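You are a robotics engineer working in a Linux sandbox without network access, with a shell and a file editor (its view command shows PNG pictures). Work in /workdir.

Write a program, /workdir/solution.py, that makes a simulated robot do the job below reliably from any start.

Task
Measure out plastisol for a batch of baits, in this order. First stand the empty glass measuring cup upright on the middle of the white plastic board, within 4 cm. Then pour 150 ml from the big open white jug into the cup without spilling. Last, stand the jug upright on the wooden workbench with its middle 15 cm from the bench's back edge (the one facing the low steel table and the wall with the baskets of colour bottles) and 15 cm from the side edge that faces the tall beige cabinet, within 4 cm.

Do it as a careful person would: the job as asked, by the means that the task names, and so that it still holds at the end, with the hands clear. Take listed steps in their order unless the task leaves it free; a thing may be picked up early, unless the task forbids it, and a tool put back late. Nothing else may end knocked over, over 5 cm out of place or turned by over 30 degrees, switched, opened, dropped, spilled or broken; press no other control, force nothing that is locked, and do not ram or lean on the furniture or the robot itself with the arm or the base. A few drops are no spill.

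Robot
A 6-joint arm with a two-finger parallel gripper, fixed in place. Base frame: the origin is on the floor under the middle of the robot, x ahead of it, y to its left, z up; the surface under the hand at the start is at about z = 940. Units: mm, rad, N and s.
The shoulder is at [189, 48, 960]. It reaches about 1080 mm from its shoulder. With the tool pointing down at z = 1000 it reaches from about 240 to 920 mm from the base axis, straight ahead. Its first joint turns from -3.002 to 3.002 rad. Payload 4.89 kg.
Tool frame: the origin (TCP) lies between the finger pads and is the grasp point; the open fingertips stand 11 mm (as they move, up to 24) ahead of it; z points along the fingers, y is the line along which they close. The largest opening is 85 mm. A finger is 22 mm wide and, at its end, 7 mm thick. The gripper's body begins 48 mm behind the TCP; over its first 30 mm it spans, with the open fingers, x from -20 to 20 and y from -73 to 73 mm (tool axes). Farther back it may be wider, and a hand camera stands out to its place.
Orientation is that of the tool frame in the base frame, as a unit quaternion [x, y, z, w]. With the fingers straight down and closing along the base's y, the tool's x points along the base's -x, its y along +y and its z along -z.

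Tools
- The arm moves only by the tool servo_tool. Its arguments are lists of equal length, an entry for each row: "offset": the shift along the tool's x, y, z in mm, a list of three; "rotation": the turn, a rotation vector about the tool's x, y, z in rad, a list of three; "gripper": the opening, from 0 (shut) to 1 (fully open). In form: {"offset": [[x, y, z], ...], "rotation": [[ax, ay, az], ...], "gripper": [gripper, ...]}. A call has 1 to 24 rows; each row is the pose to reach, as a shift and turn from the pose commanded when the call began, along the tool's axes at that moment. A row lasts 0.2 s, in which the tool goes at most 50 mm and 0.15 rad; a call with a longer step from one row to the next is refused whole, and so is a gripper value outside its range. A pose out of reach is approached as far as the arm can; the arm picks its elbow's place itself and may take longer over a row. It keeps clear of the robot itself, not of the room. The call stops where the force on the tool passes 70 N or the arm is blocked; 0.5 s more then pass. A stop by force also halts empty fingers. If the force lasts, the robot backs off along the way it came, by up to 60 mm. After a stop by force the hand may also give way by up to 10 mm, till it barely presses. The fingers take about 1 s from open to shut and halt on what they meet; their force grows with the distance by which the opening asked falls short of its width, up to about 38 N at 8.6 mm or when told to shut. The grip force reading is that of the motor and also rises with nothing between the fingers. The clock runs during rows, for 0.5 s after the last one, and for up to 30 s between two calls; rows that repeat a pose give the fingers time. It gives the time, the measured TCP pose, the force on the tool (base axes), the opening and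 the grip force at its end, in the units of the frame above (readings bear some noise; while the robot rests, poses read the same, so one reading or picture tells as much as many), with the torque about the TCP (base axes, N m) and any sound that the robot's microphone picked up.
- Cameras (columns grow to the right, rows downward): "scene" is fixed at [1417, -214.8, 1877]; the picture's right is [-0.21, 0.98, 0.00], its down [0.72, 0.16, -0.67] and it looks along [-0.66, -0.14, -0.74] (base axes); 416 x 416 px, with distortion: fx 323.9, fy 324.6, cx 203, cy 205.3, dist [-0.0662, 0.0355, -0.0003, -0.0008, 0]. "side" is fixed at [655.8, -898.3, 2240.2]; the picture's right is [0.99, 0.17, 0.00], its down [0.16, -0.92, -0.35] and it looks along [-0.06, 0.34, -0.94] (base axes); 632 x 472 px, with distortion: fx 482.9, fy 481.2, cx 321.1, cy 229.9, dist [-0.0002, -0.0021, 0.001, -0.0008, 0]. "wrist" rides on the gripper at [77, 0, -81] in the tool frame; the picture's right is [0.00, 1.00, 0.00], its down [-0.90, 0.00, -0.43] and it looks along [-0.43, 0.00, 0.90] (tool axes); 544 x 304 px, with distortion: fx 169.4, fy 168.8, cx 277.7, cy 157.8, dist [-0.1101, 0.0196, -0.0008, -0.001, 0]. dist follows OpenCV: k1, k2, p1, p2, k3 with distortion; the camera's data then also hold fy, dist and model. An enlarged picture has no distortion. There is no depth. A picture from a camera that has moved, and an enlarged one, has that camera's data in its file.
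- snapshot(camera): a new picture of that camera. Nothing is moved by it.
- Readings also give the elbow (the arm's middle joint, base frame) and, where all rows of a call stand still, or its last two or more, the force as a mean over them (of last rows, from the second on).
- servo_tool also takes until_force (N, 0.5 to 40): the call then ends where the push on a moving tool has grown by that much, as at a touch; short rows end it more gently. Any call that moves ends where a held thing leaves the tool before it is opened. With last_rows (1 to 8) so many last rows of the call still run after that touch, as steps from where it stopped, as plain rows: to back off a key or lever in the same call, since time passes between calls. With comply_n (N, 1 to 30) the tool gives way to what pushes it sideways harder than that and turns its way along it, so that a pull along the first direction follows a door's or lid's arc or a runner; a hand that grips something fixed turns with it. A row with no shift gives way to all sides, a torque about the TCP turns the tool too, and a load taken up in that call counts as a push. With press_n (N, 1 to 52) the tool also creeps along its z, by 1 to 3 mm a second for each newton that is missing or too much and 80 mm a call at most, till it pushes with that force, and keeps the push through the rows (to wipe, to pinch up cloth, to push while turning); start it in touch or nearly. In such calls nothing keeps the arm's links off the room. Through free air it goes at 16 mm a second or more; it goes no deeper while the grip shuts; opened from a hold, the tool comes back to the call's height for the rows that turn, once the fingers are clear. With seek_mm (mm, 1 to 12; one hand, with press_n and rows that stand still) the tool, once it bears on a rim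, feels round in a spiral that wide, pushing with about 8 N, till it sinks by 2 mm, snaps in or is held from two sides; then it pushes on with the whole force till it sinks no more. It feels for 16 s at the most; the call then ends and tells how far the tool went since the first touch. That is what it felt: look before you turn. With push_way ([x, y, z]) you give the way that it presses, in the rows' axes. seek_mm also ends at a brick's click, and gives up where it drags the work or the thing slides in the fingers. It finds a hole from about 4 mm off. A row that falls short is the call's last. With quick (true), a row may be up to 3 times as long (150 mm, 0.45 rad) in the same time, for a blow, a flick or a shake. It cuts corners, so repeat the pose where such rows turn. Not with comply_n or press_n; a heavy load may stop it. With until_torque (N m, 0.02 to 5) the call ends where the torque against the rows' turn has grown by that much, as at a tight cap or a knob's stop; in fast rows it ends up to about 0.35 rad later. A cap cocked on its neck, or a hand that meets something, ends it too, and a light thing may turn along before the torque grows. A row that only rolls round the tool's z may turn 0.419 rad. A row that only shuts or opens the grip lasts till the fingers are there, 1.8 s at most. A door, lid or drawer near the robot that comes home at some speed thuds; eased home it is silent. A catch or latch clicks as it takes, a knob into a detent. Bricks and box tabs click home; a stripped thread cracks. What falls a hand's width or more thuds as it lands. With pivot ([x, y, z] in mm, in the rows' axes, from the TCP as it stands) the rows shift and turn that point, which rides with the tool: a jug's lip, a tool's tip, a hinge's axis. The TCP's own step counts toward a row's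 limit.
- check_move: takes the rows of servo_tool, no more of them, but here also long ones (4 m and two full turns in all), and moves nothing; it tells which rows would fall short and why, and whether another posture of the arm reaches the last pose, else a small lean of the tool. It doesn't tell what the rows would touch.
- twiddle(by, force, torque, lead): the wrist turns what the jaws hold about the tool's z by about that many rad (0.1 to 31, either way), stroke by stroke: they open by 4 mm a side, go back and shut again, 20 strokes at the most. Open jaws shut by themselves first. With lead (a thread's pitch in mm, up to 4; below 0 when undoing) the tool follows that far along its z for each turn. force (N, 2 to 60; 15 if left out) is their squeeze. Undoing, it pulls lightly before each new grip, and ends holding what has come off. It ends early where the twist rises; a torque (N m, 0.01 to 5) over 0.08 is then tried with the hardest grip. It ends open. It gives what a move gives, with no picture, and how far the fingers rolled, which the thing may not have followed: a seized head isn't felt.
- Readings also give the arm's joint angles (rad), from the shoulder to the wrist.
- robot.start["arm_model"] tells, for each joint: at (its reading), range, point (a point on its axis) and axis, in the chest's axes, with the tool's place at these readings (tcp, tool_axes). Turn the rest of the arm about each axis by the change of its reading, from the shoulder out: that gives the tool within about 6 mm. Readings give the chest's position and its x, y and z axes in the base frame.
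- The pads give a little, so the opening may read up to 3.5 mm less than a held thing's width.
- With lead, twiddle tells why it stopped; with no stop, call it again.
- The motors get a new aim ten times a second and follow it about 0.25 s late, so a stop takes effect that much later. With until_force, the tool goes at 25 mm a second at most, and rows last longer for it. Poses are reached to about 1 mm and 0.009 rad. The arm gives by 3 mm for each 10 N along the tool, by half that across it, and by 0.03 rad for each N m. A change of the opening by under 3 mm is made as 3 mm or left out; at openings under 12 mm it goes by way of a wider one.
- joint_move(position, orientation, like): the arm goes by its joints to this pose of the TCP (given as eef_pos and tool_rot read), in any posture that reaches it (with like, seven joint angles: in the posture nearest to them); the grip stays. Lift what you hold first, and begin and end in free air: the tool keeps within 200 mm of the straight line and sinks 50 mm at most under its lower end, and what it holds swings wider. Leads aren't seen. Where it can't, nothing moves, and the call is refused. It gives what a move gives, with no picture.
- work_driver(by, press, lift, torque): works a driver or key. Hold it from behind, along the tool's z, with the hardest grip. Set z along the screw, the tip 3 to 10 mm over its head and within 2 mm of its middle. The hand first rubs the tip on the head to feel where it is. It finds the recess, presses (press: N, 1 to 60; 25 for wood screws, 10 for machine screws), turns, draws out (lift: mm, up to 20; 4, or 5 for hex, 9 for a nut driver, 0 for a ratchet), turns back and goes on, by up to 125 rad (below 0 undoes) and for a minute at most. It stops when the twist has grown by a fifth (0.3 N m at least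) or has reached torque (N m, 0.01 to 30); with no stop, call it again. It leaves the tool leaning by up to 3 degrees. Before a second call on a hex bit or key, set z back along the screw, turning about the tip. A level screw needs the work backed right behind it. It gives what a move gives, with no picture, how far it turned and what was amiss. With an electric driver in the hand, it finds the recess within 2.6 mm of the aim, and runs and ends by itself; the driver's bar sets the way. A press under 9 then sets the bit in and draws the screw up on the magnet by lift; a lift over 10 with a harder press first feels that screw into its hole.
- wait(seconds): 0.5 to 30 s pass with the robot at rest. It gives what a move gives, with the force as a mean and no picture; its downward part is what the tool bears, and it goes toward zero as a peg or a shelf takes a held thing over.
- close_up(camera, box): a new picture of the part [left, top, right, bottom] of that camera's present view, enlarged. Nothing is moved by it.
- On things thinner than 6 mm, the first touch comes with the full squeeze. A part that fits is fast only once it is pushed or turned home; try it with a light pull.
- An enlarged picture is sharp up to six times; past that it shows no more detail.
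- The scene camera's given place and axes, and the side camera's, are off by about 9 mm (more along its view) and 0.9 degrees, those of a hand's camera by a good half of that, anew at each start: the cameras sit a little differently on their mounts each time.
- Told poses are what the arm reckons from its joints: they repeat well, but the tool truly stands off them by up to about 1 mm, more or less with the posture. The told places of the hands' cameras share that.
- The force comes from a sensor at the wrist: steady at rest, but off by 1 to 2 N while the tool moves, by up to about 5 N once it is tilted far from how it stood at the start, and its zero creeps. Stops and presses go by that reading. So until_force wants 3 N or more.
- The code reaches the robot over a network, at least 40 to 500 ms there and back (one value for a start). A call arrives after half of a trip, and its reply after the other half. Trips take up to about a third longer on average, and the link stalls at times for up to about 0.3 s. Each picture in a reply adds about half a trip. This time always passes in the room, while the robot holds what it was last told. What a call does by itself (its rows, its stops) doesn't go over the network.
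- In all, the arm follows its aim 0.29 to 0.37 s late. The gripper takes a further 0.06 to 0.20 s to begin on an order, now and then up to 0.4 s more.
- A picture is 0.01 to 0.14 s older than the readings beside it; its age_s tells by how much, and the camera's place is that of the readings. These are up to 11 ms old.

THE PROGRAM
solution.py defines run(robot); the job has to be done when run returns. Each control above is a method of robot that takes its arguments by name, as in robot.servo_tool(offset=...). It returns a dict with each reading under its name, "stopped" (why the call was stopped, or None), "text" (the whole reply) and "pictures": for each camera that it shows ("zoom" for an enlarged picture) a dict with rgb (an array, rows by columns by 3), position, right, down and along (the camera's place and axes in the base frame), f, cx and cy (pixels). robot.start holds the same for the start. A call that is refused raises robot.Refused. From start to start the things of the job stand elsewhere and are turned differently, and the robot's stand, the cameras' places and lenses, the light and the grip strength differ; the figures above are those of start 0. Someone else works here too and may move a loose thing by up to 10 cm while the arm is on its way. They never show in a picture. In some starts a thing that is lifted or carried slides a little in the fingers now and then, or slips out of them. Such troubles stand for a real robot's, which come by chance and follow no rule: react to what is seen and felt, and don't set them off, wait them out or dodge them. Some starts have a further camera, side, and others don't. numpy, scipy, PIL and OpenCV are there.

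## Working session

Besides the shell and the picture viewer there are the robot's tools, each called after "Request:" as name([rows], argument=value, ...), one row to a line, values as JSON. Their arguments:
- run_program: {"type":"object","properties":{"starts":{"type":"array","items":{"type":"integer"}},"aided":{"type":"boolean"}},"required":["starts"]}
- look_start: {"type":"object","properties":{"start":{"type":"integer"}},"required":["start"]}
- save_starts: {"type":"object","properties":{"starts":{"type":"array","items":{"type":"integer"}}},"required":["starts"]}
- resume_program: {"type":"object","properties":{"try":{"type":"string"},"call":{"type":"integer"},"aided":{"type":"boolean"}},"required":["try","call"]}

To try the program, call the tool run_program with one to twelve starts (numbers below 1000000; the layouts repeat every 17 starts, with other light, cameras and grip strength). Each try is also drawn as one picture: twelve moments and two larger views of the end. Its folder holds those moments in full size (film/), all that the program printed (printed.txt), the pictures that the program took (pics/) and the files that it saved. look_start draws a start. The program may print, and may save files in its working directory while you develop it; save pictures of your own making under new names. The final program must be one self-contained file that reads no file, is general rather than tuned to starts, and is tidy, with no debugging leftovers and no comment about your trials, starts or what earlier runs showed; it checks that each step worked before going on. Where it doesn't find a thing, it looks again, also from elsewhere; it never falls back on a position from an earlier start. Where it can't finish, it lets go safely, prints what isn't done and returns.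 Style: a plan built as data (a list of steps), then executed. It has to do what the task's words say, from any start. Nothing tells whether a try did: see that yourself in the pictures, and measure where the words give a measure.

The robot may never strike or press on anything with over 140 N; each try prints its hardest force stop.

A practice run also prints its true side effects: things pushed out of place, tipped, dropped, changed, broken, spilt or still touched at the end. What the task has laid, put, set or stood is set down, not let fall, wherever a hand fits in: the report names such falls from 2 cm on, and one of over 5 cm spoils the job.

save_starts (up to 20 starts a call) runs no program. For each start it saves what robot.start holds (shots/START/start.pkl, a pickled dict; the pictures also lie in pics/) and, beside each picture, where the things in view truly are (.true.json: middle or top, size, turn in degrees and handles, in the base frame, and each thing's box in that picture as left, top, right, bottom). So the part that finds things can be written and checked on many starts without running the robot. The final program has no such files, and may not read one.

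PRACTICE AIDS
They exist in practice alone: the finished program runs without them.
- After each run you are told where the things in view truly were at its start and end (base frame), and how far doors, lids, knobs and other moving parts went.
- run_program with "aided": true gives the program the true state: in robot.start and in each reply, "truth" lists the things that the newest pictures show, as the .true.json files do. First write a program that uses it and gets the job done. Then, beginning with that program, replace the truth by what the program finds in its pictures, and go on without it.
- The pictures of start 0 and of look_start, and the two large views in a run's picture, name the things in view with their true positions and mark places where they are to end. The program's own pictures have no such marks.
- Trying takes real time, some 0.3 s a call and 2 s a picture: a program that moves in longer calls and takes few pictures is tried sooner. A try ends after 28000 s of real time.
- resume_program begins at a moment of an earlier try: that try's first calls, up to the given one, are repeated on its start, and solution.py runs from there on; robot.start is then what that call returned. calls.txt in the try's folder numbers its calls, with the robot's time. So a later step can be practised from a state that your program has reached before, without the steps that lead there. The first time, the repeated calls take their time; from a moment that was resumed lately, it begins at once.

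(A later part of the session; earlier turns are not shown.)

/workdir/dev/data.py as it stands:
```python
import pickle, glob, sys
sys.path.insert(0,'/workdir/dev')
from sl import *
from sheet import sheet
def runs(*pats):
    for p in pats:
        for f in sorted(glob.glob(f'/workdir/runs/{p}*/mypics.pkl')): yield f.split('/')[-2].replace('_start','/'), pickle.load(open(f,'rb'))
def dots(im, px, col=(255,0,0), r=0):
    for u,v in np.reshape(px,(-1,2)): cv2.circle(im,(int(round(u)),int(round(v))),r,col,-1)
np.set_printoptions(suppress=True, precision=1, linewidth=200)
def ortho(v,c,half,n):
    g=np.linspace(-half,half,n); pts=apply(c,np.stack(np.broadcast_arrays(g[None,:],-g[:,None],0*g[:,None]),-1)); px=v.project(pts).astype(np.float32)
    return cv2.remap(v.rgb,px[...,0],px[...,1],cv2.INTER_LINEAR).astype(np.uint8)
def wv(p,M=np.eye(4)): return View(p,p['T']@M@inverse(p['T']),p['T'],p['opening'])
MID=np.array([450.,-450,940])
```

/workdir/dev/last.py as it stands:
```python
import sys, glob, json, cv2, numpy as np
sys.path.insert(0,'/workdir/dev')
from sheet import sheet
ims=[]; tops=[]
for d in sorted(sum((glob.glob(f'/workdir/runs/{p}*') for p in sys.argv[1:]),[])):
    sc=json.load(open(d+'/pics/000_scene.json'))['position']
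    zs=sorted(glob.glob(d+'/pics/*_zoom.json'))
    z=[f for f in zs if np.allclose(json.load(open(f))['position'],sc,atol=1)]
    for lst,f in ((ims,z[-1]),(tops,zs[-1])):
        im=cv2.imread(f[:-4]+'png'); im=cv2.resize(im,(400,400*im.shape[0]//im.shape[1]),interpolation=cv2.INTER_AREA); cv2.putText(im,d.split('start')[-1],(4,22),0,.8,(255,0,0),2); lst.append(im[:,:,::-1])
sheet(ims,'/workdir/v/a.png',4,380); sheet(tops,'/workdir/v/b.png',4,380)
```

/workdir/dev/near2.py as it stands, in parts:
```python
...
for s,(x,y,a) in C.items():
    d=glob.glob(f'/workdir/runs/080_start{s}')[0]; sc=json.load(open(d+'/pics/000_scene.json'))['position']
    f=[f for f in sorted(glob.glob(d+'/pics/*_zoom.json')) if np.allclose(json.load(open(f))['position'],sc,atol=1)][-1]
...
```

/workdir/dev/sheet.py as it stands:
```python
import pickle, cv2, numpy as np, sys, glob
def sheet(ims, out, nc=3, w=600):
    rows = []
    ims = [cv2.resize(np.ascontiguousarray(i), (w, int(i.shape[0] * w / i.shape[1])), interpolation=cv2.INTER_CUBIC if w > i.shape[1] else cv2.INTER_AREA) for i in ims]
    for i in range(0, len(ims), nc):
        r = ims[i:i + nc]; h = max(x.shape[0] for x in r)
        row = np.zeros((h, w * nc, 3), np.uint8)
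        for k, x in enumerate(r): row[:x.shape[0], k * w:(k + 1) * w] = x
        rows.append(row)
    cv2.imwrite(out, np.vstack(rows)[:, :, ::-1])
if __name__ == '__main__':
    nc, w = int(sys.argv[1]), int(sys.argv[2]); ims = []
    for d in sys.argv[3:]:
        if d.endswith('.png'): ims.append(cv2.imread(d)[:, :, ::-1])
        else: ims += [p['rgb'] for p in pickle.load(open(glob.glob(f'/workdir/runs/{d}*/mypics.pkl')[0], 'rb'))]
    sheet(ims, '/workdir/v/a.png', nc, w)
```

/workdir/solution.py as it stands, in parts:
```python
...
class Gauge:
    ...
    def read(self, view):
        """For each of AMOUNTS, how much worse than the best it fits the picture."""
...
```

Request:
run_program(starts=[253,260,261,262,263,264,265,266,267,268,269,270])

```text
start 253: the program ran to its end; ended at 177 s after 120 calls; force stops 0; side effects: none; picture: runs/083_start253/film.png
truly, at the start (base frame, mm): measuring cup middle [370.0, -500.0, 998.0], turned 0.0 degrees; white board top [780.0, -372.0, 950.0], turned 0.0 degrees; plastisol jug middle [424.0, -345.0, 1084.0], turned 83.0 degrees; workbench top top [770.0, -630.0, 940.0], turned 0.0 degrees
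truly, at the end (base frame, mm): measuring cup middle [790.0, -370.0, 1009.0], turned -141.0 degrees; white board top [780.0, -372.0, 950.0], turned 0.0 degrees; plastisol jug middle [434.0, -407.0, 1084.0], turned -164.0 degrees; workbench top top [770.0, -630.0, 940.0], turned 0.0 degrees
Done: about 149 ml poured; the cup stands 6 mm and the jug 2 mm from their places.

start 260: the program ran to its end; ended at 175 s after 116 calls; force stops 0; side effects: none; picture: runs/083_start260/film.png
truly, at the start (base frame, mm): measuring cup middle [320.0, -550.0, 998.0], turned 0.0 degrees; white board top [730.0, -422.0, 950.0], turned 0.0 degrees; plastisol jug middle [349.0, -374.0, 1084.0], turned -93.0 degrees; workbench top top [720.0, -680.0, 940.0], turned 0.0 degrees
truly, at the end (base frame, mm): measuring cup middle [725.0, -414.0, 1009.0], turned -52.0 degrees; white board top [730.0, -422.0, 950.0], turned 0.0 degrees; plastisol jug middle [383.0, -455.0, 1084.0], turned -165.0 degrees; workbench top top [720.0, -680.0, 940.0], turned 0.0 degrees
Done: about 148 ml poured; the cup stands 6 mm and the jug 3 mm from their places.

start 261: the program ran to its end; ended at 198 s after 115 calls; force stops 0; side effects: none; picture: runs/083_start261/film.png
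truly, at the start (base frame, mm): measuring cup middle [320.0, -500.0, 998.0], turned 0.0 degrees; white board top [730.0, -372.0, 950.0], turned 0.0 degrees; plastisol jug middle [407.0, -336.0, 1084.0], turned 3.0 degrees; workbench top top [720.0, -630.0, 940.0], turned 0.0 degrees
truly, at the end (base frame, mm): measuring cup middle [738.0, -369.0, 1009.0], turned -137.0 degrees; white board top [730.0, -372.0, 950.0], turned 0.0 degrees; plastisol jug middle [384.0, -405.0, 1084.0], turned -165.0 degrees; workbench top top [720.0, -630.0, 940.0], turned 0.0 degrees
Done: about 149 ml poured; the cup stands 7 mm and the jug 3 mm from their places.

start 262: the program ran to its end; ended at 170 s after 122 calls; force stops 0; side effects: none; picture: runs/083_start262/film.png
truly, at the start (base frame, mm): measuring cup middle [270.0, -450.0, 998.0], turned 0.0 degrees; white board top [680.0, -322.0, 950.0], turned 0.0 degrees; plastisol jug middle [287.0, -286.0, 1084.0], turned 17.0 degrees; workbench top top [670.0, -580.0, 940.0], turned 0.0 degrees; black stonefly middle [289.0, -656.0, 947.0], turned 50.0 degrees; black stonefly middle [301.0, -695.0, 947.0], turned 55.0 degrees; brown stonefly middle [342.0, -650.0, 947.0], turned 170.0 degrees
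truly, at the end (base frame, mm): measuring cup middle [676.0, -315.0, 1009.0], turned -6.0 degrees; white board top [680.0, -322.0, 950.0], turned 0.0 degrees; plastisol jug middle [332.0, -354.0, 1084.0], turned -135.0 degrees; workbench top top [670.0, -580.0, 940.0], turned 0.0 degrees; plastic board middle [680.0, -322.0, 945.0], turned 0.0 degrees
Done: about 152 ml poured; the cup stands 11 mm and the jug 2 mm from their places.

start 263: the program ran to its end; ended at 164 s after 118 calls; force stops 0; side effects: none; picture: runs/083_start263/film.png
truly, at the start (base frame, mm): measuring cup middle [370.0, -500.0, 998.0], turned 0.0 degrees; white board top [780.0, -372.0, 950.0], turned 0.0 degrees; plastisol jug middle [474.0, -336.0, 1084.0], turned 12.0 degrees; workbench top top [770.0, -630.0, 940.0], turned 0.0 degrees
truly, at the end (base frame, mm): measuring cup middle [792.0, -368.0, 1009.0], turned -129.0 degrees; white board top [780.0, -372.0, 950.0], turned 0.0 degrees; plastisol jug middle [434.0, -407.0, 1084.0], turned -165.0 degrees; workbench top top [770.0, -630.0, 940.0], turned 0.0 degrees
Done: about 147 ml poured; the cup stands 8 mm and the jug 3 mm from their places.

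start 264: the program ran to its end; ended at 161 s after 114 calls; force stops 0; side effects: none; picture: runs/083_start264/film.png
truly, at the start (base frame, mm): measuring cup middle [270.0, -450.0, 998.0], turned 0.0 degrees; white board top [680.0, -322.0, 950.0], turned 0.0 degrees; plastisol jug middle [370.0, -281.0, 1084.0], turned 165.0 degrees; workbench top top [670.0, -580.0, 940.0], turned 0.0 degrees; brown stonefly middle [342.0, -650.0, 947.0], turned 170.0 degrees; jug cap middle [380.0, -831.0, 1012.0], turned 0.0 degrees; tub lid middle [403.0, -821.0, 999.0], turned 0.0 degrees
truly, at the end (base frame, mm): measuring cup middle [681.0, -313.0, 1009.0], turned -80.0 degrees; white board top [680.0, -322.0, 950.0], turned 0.0 degrees; plastisol jug middle [331.0, -355.0, 1084.0], turned -135.0 degrees; workbench top top [670.0, -580.0, 940.0], turned 0.0 degrees; plastic board middle [680.0, -322.0, 945.0], turned 0.0 degrees
Done: about 149 ml poured; the cup stands 6 mm and the jug 2 mm from their places.

start 265: the program ran to its end; ended at 190 s after 114 calls; force stops 0; side effects: none; picture: runs/083_start265/film.png
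truly, at the start (base frame, mm): measuring cup middle [370.0, -500.0, 998.0], turned 0.0 degrees; white board top [780.0, -372.0, 950.0], turned 0.0 degrees; plastisol jug middle [461.0, -325.0, 1084.0], turned 4.0 degrees; workbench top top [770.0, -630.0, 940.0], turned 0.0 degrees
truly, at the end (base frame, mm): measuring cup middle [788.0, -370.0, 1009.0], turned -147.0 degrees; white board top [780.0, -372.0, 950.0], turned 0.0 degrees; plastisol jug middle [436.0, -404.0, 1084.0], turned -166.0 degrees; workbench top top [770.0, -630.0, 940.0], turned 0.0 degrees
Could not stand the jug 15 cm from the bench's back and side edges: a pose was out of reach.
Done: about 149 ml poured; the cup stands 7 mm and the jug 2 mm from their places.

start 266: the program ran to its end; ended at 173 s after 119 calls; force stops 0; side effects: none; picture: runs/083_start266/film.png
truly, at the start (base frame, mm): measuring cup middle [320.0, -500.0, 998.0], turned 0.0 degrees; white board top [730.0, -372.0, 950.0], turned 0.0 degrees; plastisol jug middle [381.0, -339.0, 1084.0], turned -82.0 degrees; workbench top top [720.0, -630.0, 940.0], turned 0.0 degrees
truly, at the end (base frame, mm): measuring cup middle [741.0, -373.0, 1009.0], turned -156.0 degrees; white board top [730.0, -372.0, 950.0], turned 0.0 degrees; plastisol jug middle [384.0, -406.0, 1084.0], turned -165.0 degrees; workbench top top [720.0, -630.0, 940.0], turned 0.0 degrees
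Done: about 146 ml poured; the cup stands 7 mm and the jug 2 mm from their places.

start 267: the program ran to its end; ended at 213 s after 133 calls; force stops 0; side effects: none; picture: runs/083_start267/film.png
truly, at the start (base frame, mm): measuring cup middle [270.0, -450.0, 998.0], turned 0.0 degrees; white board top [680.0, -322.0, 950.0], turned 0.0 degrees; plastisol jug middle [369.0, -292.0, 1084.0], turned -2.0 degrees; workbench top top [670.0, -580.0, 940.0], turned 0.0 degrees; plastic board middle [680.0, -322.0, 945.0], turned 0.0 degrees
truly, at the end (base frame, mm): measuring cup middle [684.0, -317.0, 1009.0], turned -119.0 degrees; white board top [680.0, -322.0, 950.0], turned 0.0 degrees; plastisol jug middle [333.0, -355.0, 1084.0], turned -120.0 degrees; workbench top top [670.0, -580.0, 940.0], turned 0.0 degrees; plastic board middle [680.0, -322.0, 945.0], turned 0.0 degrees
Could not bring the jug over the cup: stopped in row 4: the held thing left the tool; the commanded pose is now the measured one.
Done: about 147 ml poured; the cup stands 9 mm and the jug 1 mm from their places.

start 268: the program ran to its end; ended at 174 s after 118 calls; force stops 0; side effects: none; picture: runs/083_start268/film.png
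truly, at the start (base frame, mm): measuring cup middle [320.0, -450.0, 998.0], turned 0.0 degrees; white board top [730.0, -322.0, 950.0], turned 0.0 degrees; plastisol jug middle [395.0, -292.0, 1084.0], turned -98.0 degrees; workbench top top [720.0, -580.0, 940.0], turned 0.0 degrees
truly, at the end (base frame, mm): measuring cup middle [735.0, -315.0, 1009.0], turned -108.0 degrees; white board top [730.0, -322.0, 950.0], turned 0.0 degrees; plastisol jug middle [382.0, -356.0, 1084.0], turned -150.0 degrees; workbench top top [720.0, -580.0, 940.0], turned 0.0 degrees
Done: about 147 ml poured; the cup stands 6 mm and the jug 2 mm from their places.

start 269: the program ran to its end; ended at 234 s after 154 calls; force stops 0; side effects: none; picture: runs/083_start269/film.png
truly, at the start (base frame, mm): measuring cup middle [270.0, -500.0, 998.0], turned 0.0 degrees; white board top [680.0, -372.0, 950.0], turned 0.0 degrees; plastisol jug middle [261.0, -323.0, 1084.0], turned -10.0 degrees; workbench top top [670.0, -630.0, 940.0], turned 0.0 degrees
truly, at the end (base frame, mm): measuring cup middle [691.0, -369.0, 1009.0], turned -133.0 degrees; white board top [680.0, -372.0, 950.0], turned 0.0 degrees; plastisol jug middle [335.0, -402.0, 1084.0], turned -150.0 degrees; workbench top top [670.0, -630.0, 940.0], turned 0.0 degrees; plastic board middle [680.0, -372.0, 945.0], turned 0.0 degrees
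Could not bring the jug over the cup: stopped in row 11: the held thing left the tool; the commanded pose is now the measured one.
Could not bring the jug over the cup: stopped in row 4: the held thing left the tool; the commanded pose is now the measured one.
Done: about 149 ml poured; the cup stands 8 mm and the jug 3 mm from their places.

start 270: the program ran to its end; ended at 172 s after 113 calls; force stops 0; side effects: none; picture: runs/083_start270/film.png
truly, at the start (base frame, mm): measuring cup middle [370.0, -500.0, 998.0], turned 0.0 degrees; white board top [780.0, -372.0, 950.0], turned 0.0 degrees; plastisol jug middle [424.0, -345.0, 1084.0], turned 83.0 degrees; workbench top top [770.0, -630.0, 940.0], turned 0.0 degrees
truly, at the end (base frame, mm): measuring cup middle [786.0, -364.0, 1009.0], turned -112.0 degrees; white board top [780.0, -372.0, 950.0], turned 0.0 degrees; plastisol jug middle [428.0, -404.0, 1084.0], turned -165.0 degrees; workbench top top [770.0, -630.0, 940.0], turned 0.0 degrees
Done: about 149 ml poured; the cup stands 4 mm and the jug 4 mm from their places.
```

```bash
cd /workdir/dev; python - <<'E'
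s=open('near2.py').read()
a=s.index('C={'); b=s.index('ims=[]')
s=s[:a]+"C={253:(790,-370,-141),260:(725,-414,-52),261:(738,-369,-137),262:(676,-315,-6),263:(792,-368,-129),264:(681,-313,-80),265:(788,-370,-147),266:(741,-373,-156),267:(684,-317,-119),268:(735,-315,-108),269:(691,-369,-133),270:(786,-364,-112)}\n"+s[b:]
open('near4.py','w').write(s.replace('080_','083_').replace("'/pics/000_scene.json'","'/pics/000_%s.json'%('side' if s==253 else 'scene')"))
s=open('last.py').read(); open('last2.py','w').write(s.replace("'/pics/000_scene.json'","'/pics/000_%s.json'%('side' if d.endswith('253') else 'scene')"))
E
python near4.py; python last2.py 083; sed -n 85,114p ../runs/083_start265/calls.txt | tr '\n' ';'; cmp ../solution.py /tmp/final_v8.py && echo same; grep -n "open(\|pickle\|truth" ../solution.py
```

```text
253 el 25 h 29.4 ml 155
260 el 42 h 17.9 ml 88
261 el 50 h 28.9 ml 152
262 el 52 h 25.7 ml 133
263 el 37 h 27.5 ml 144
264 el 43 h 29.3 ml 154
265 el 34 h 28.7 ml 151
266 el 35 h 27.5 ml 144
267 el 38 h 26.7 ml 139
268 el 32 h 28.8 ml 151
269 el 33 h 27.7 ml 145
270 el 51 h 29.0 ml 152
85 146.9 s close_up;86 148.1 s servo_tool;87 148.3 s close_up;88 148.6 s close_up;89 149.0 s close_up;90 149.4 s close_up;91 150.9 s servo_tool;92 153.2 s wait;93 153.4 s close_up;94 155.4 s servo_tool;95 155.6 s snapshot;96 157.7 s servo_tool;97 161.2 s servo_tool;98 163.6 s servo_tool;99 164.7 s servo_tool;100 165.9 s wait;101 169.0 s servo_tool;102 169.3 s snapshot;103 171.7 s servo_tool;104 174.0 s servo_tool;105 177.3 s servo_tool;106 179.8 s servo_tool;107 183.1 s servo_tool;108 184.5 s joint_move;109 184.7 s snapshot;110 185.1 s close_up;111 187.1 s joint_move;112 187.3 s snapshot;113 187.8 s close_up;114 189.9 s joint_move;same
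377:    def reopen(self):
1225:    job.hand.reopen()
```

View /workdir/v/n.png

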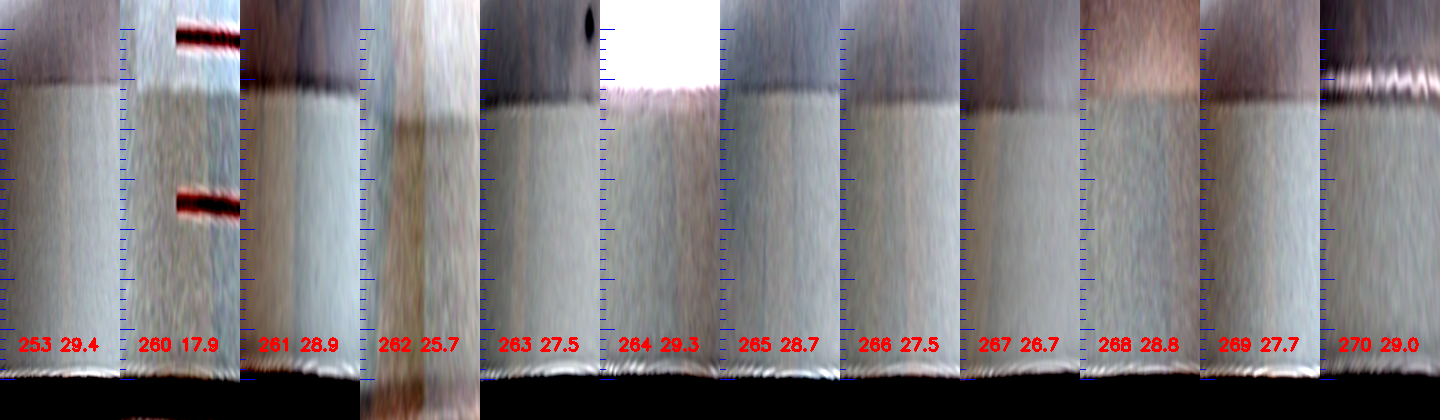

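View /workdir/v/a.png

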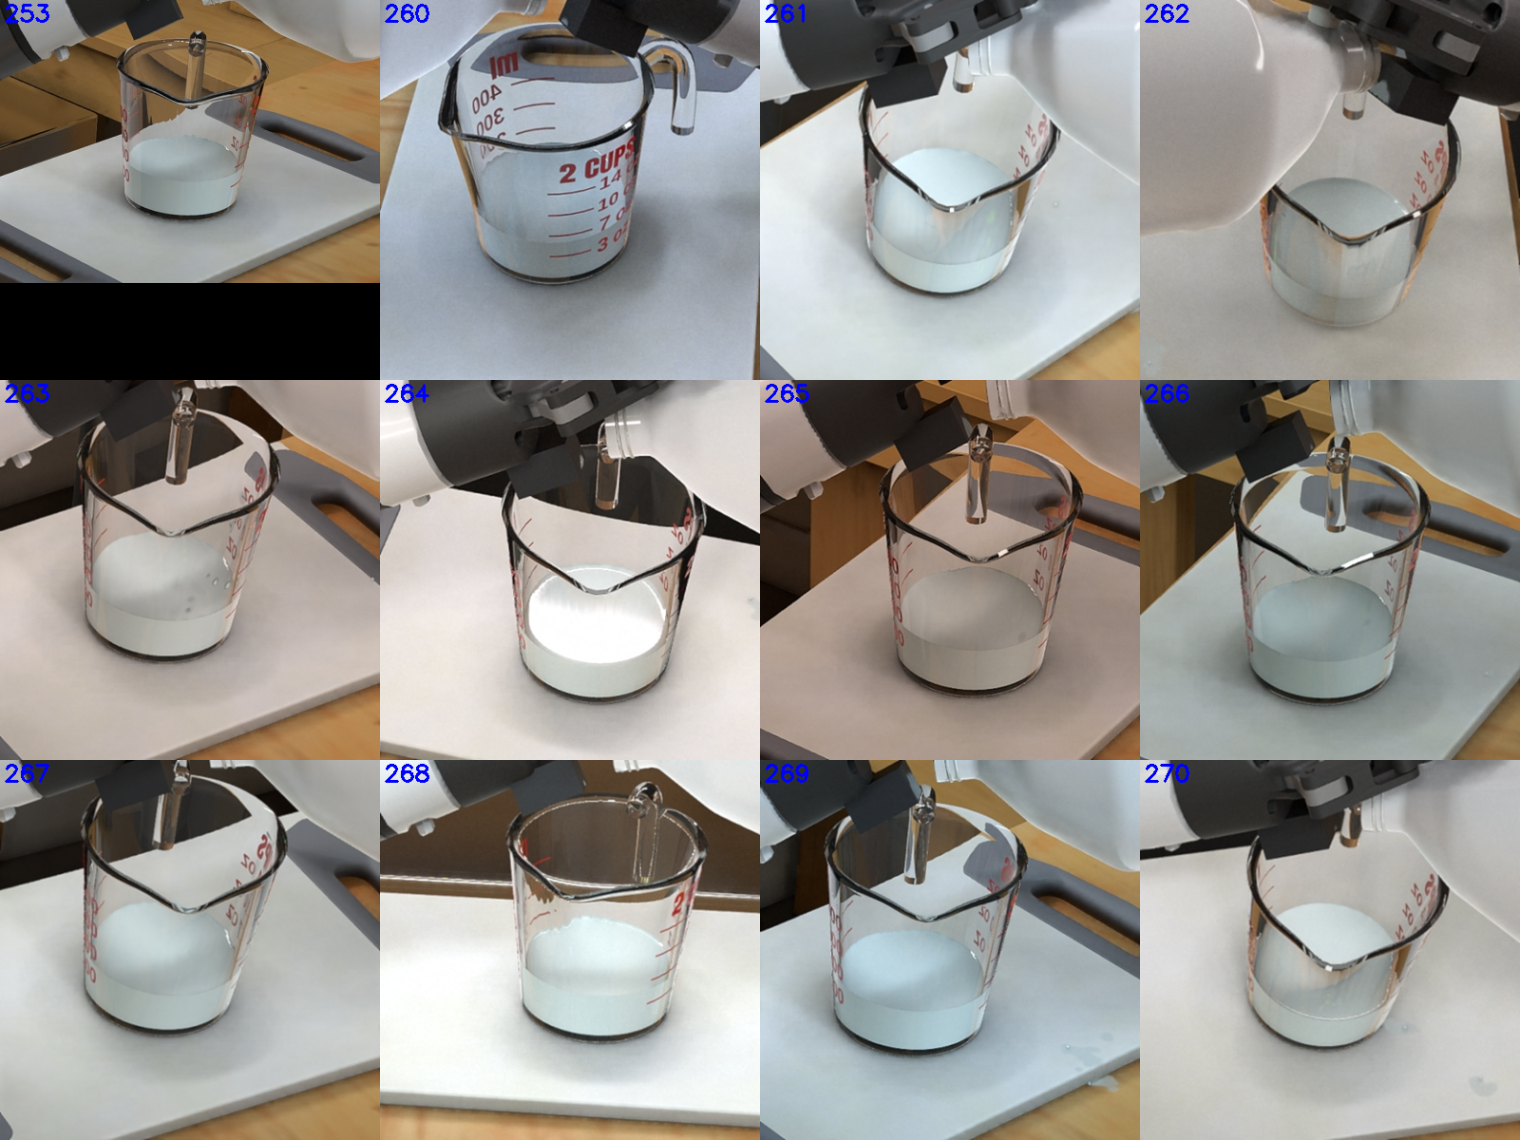

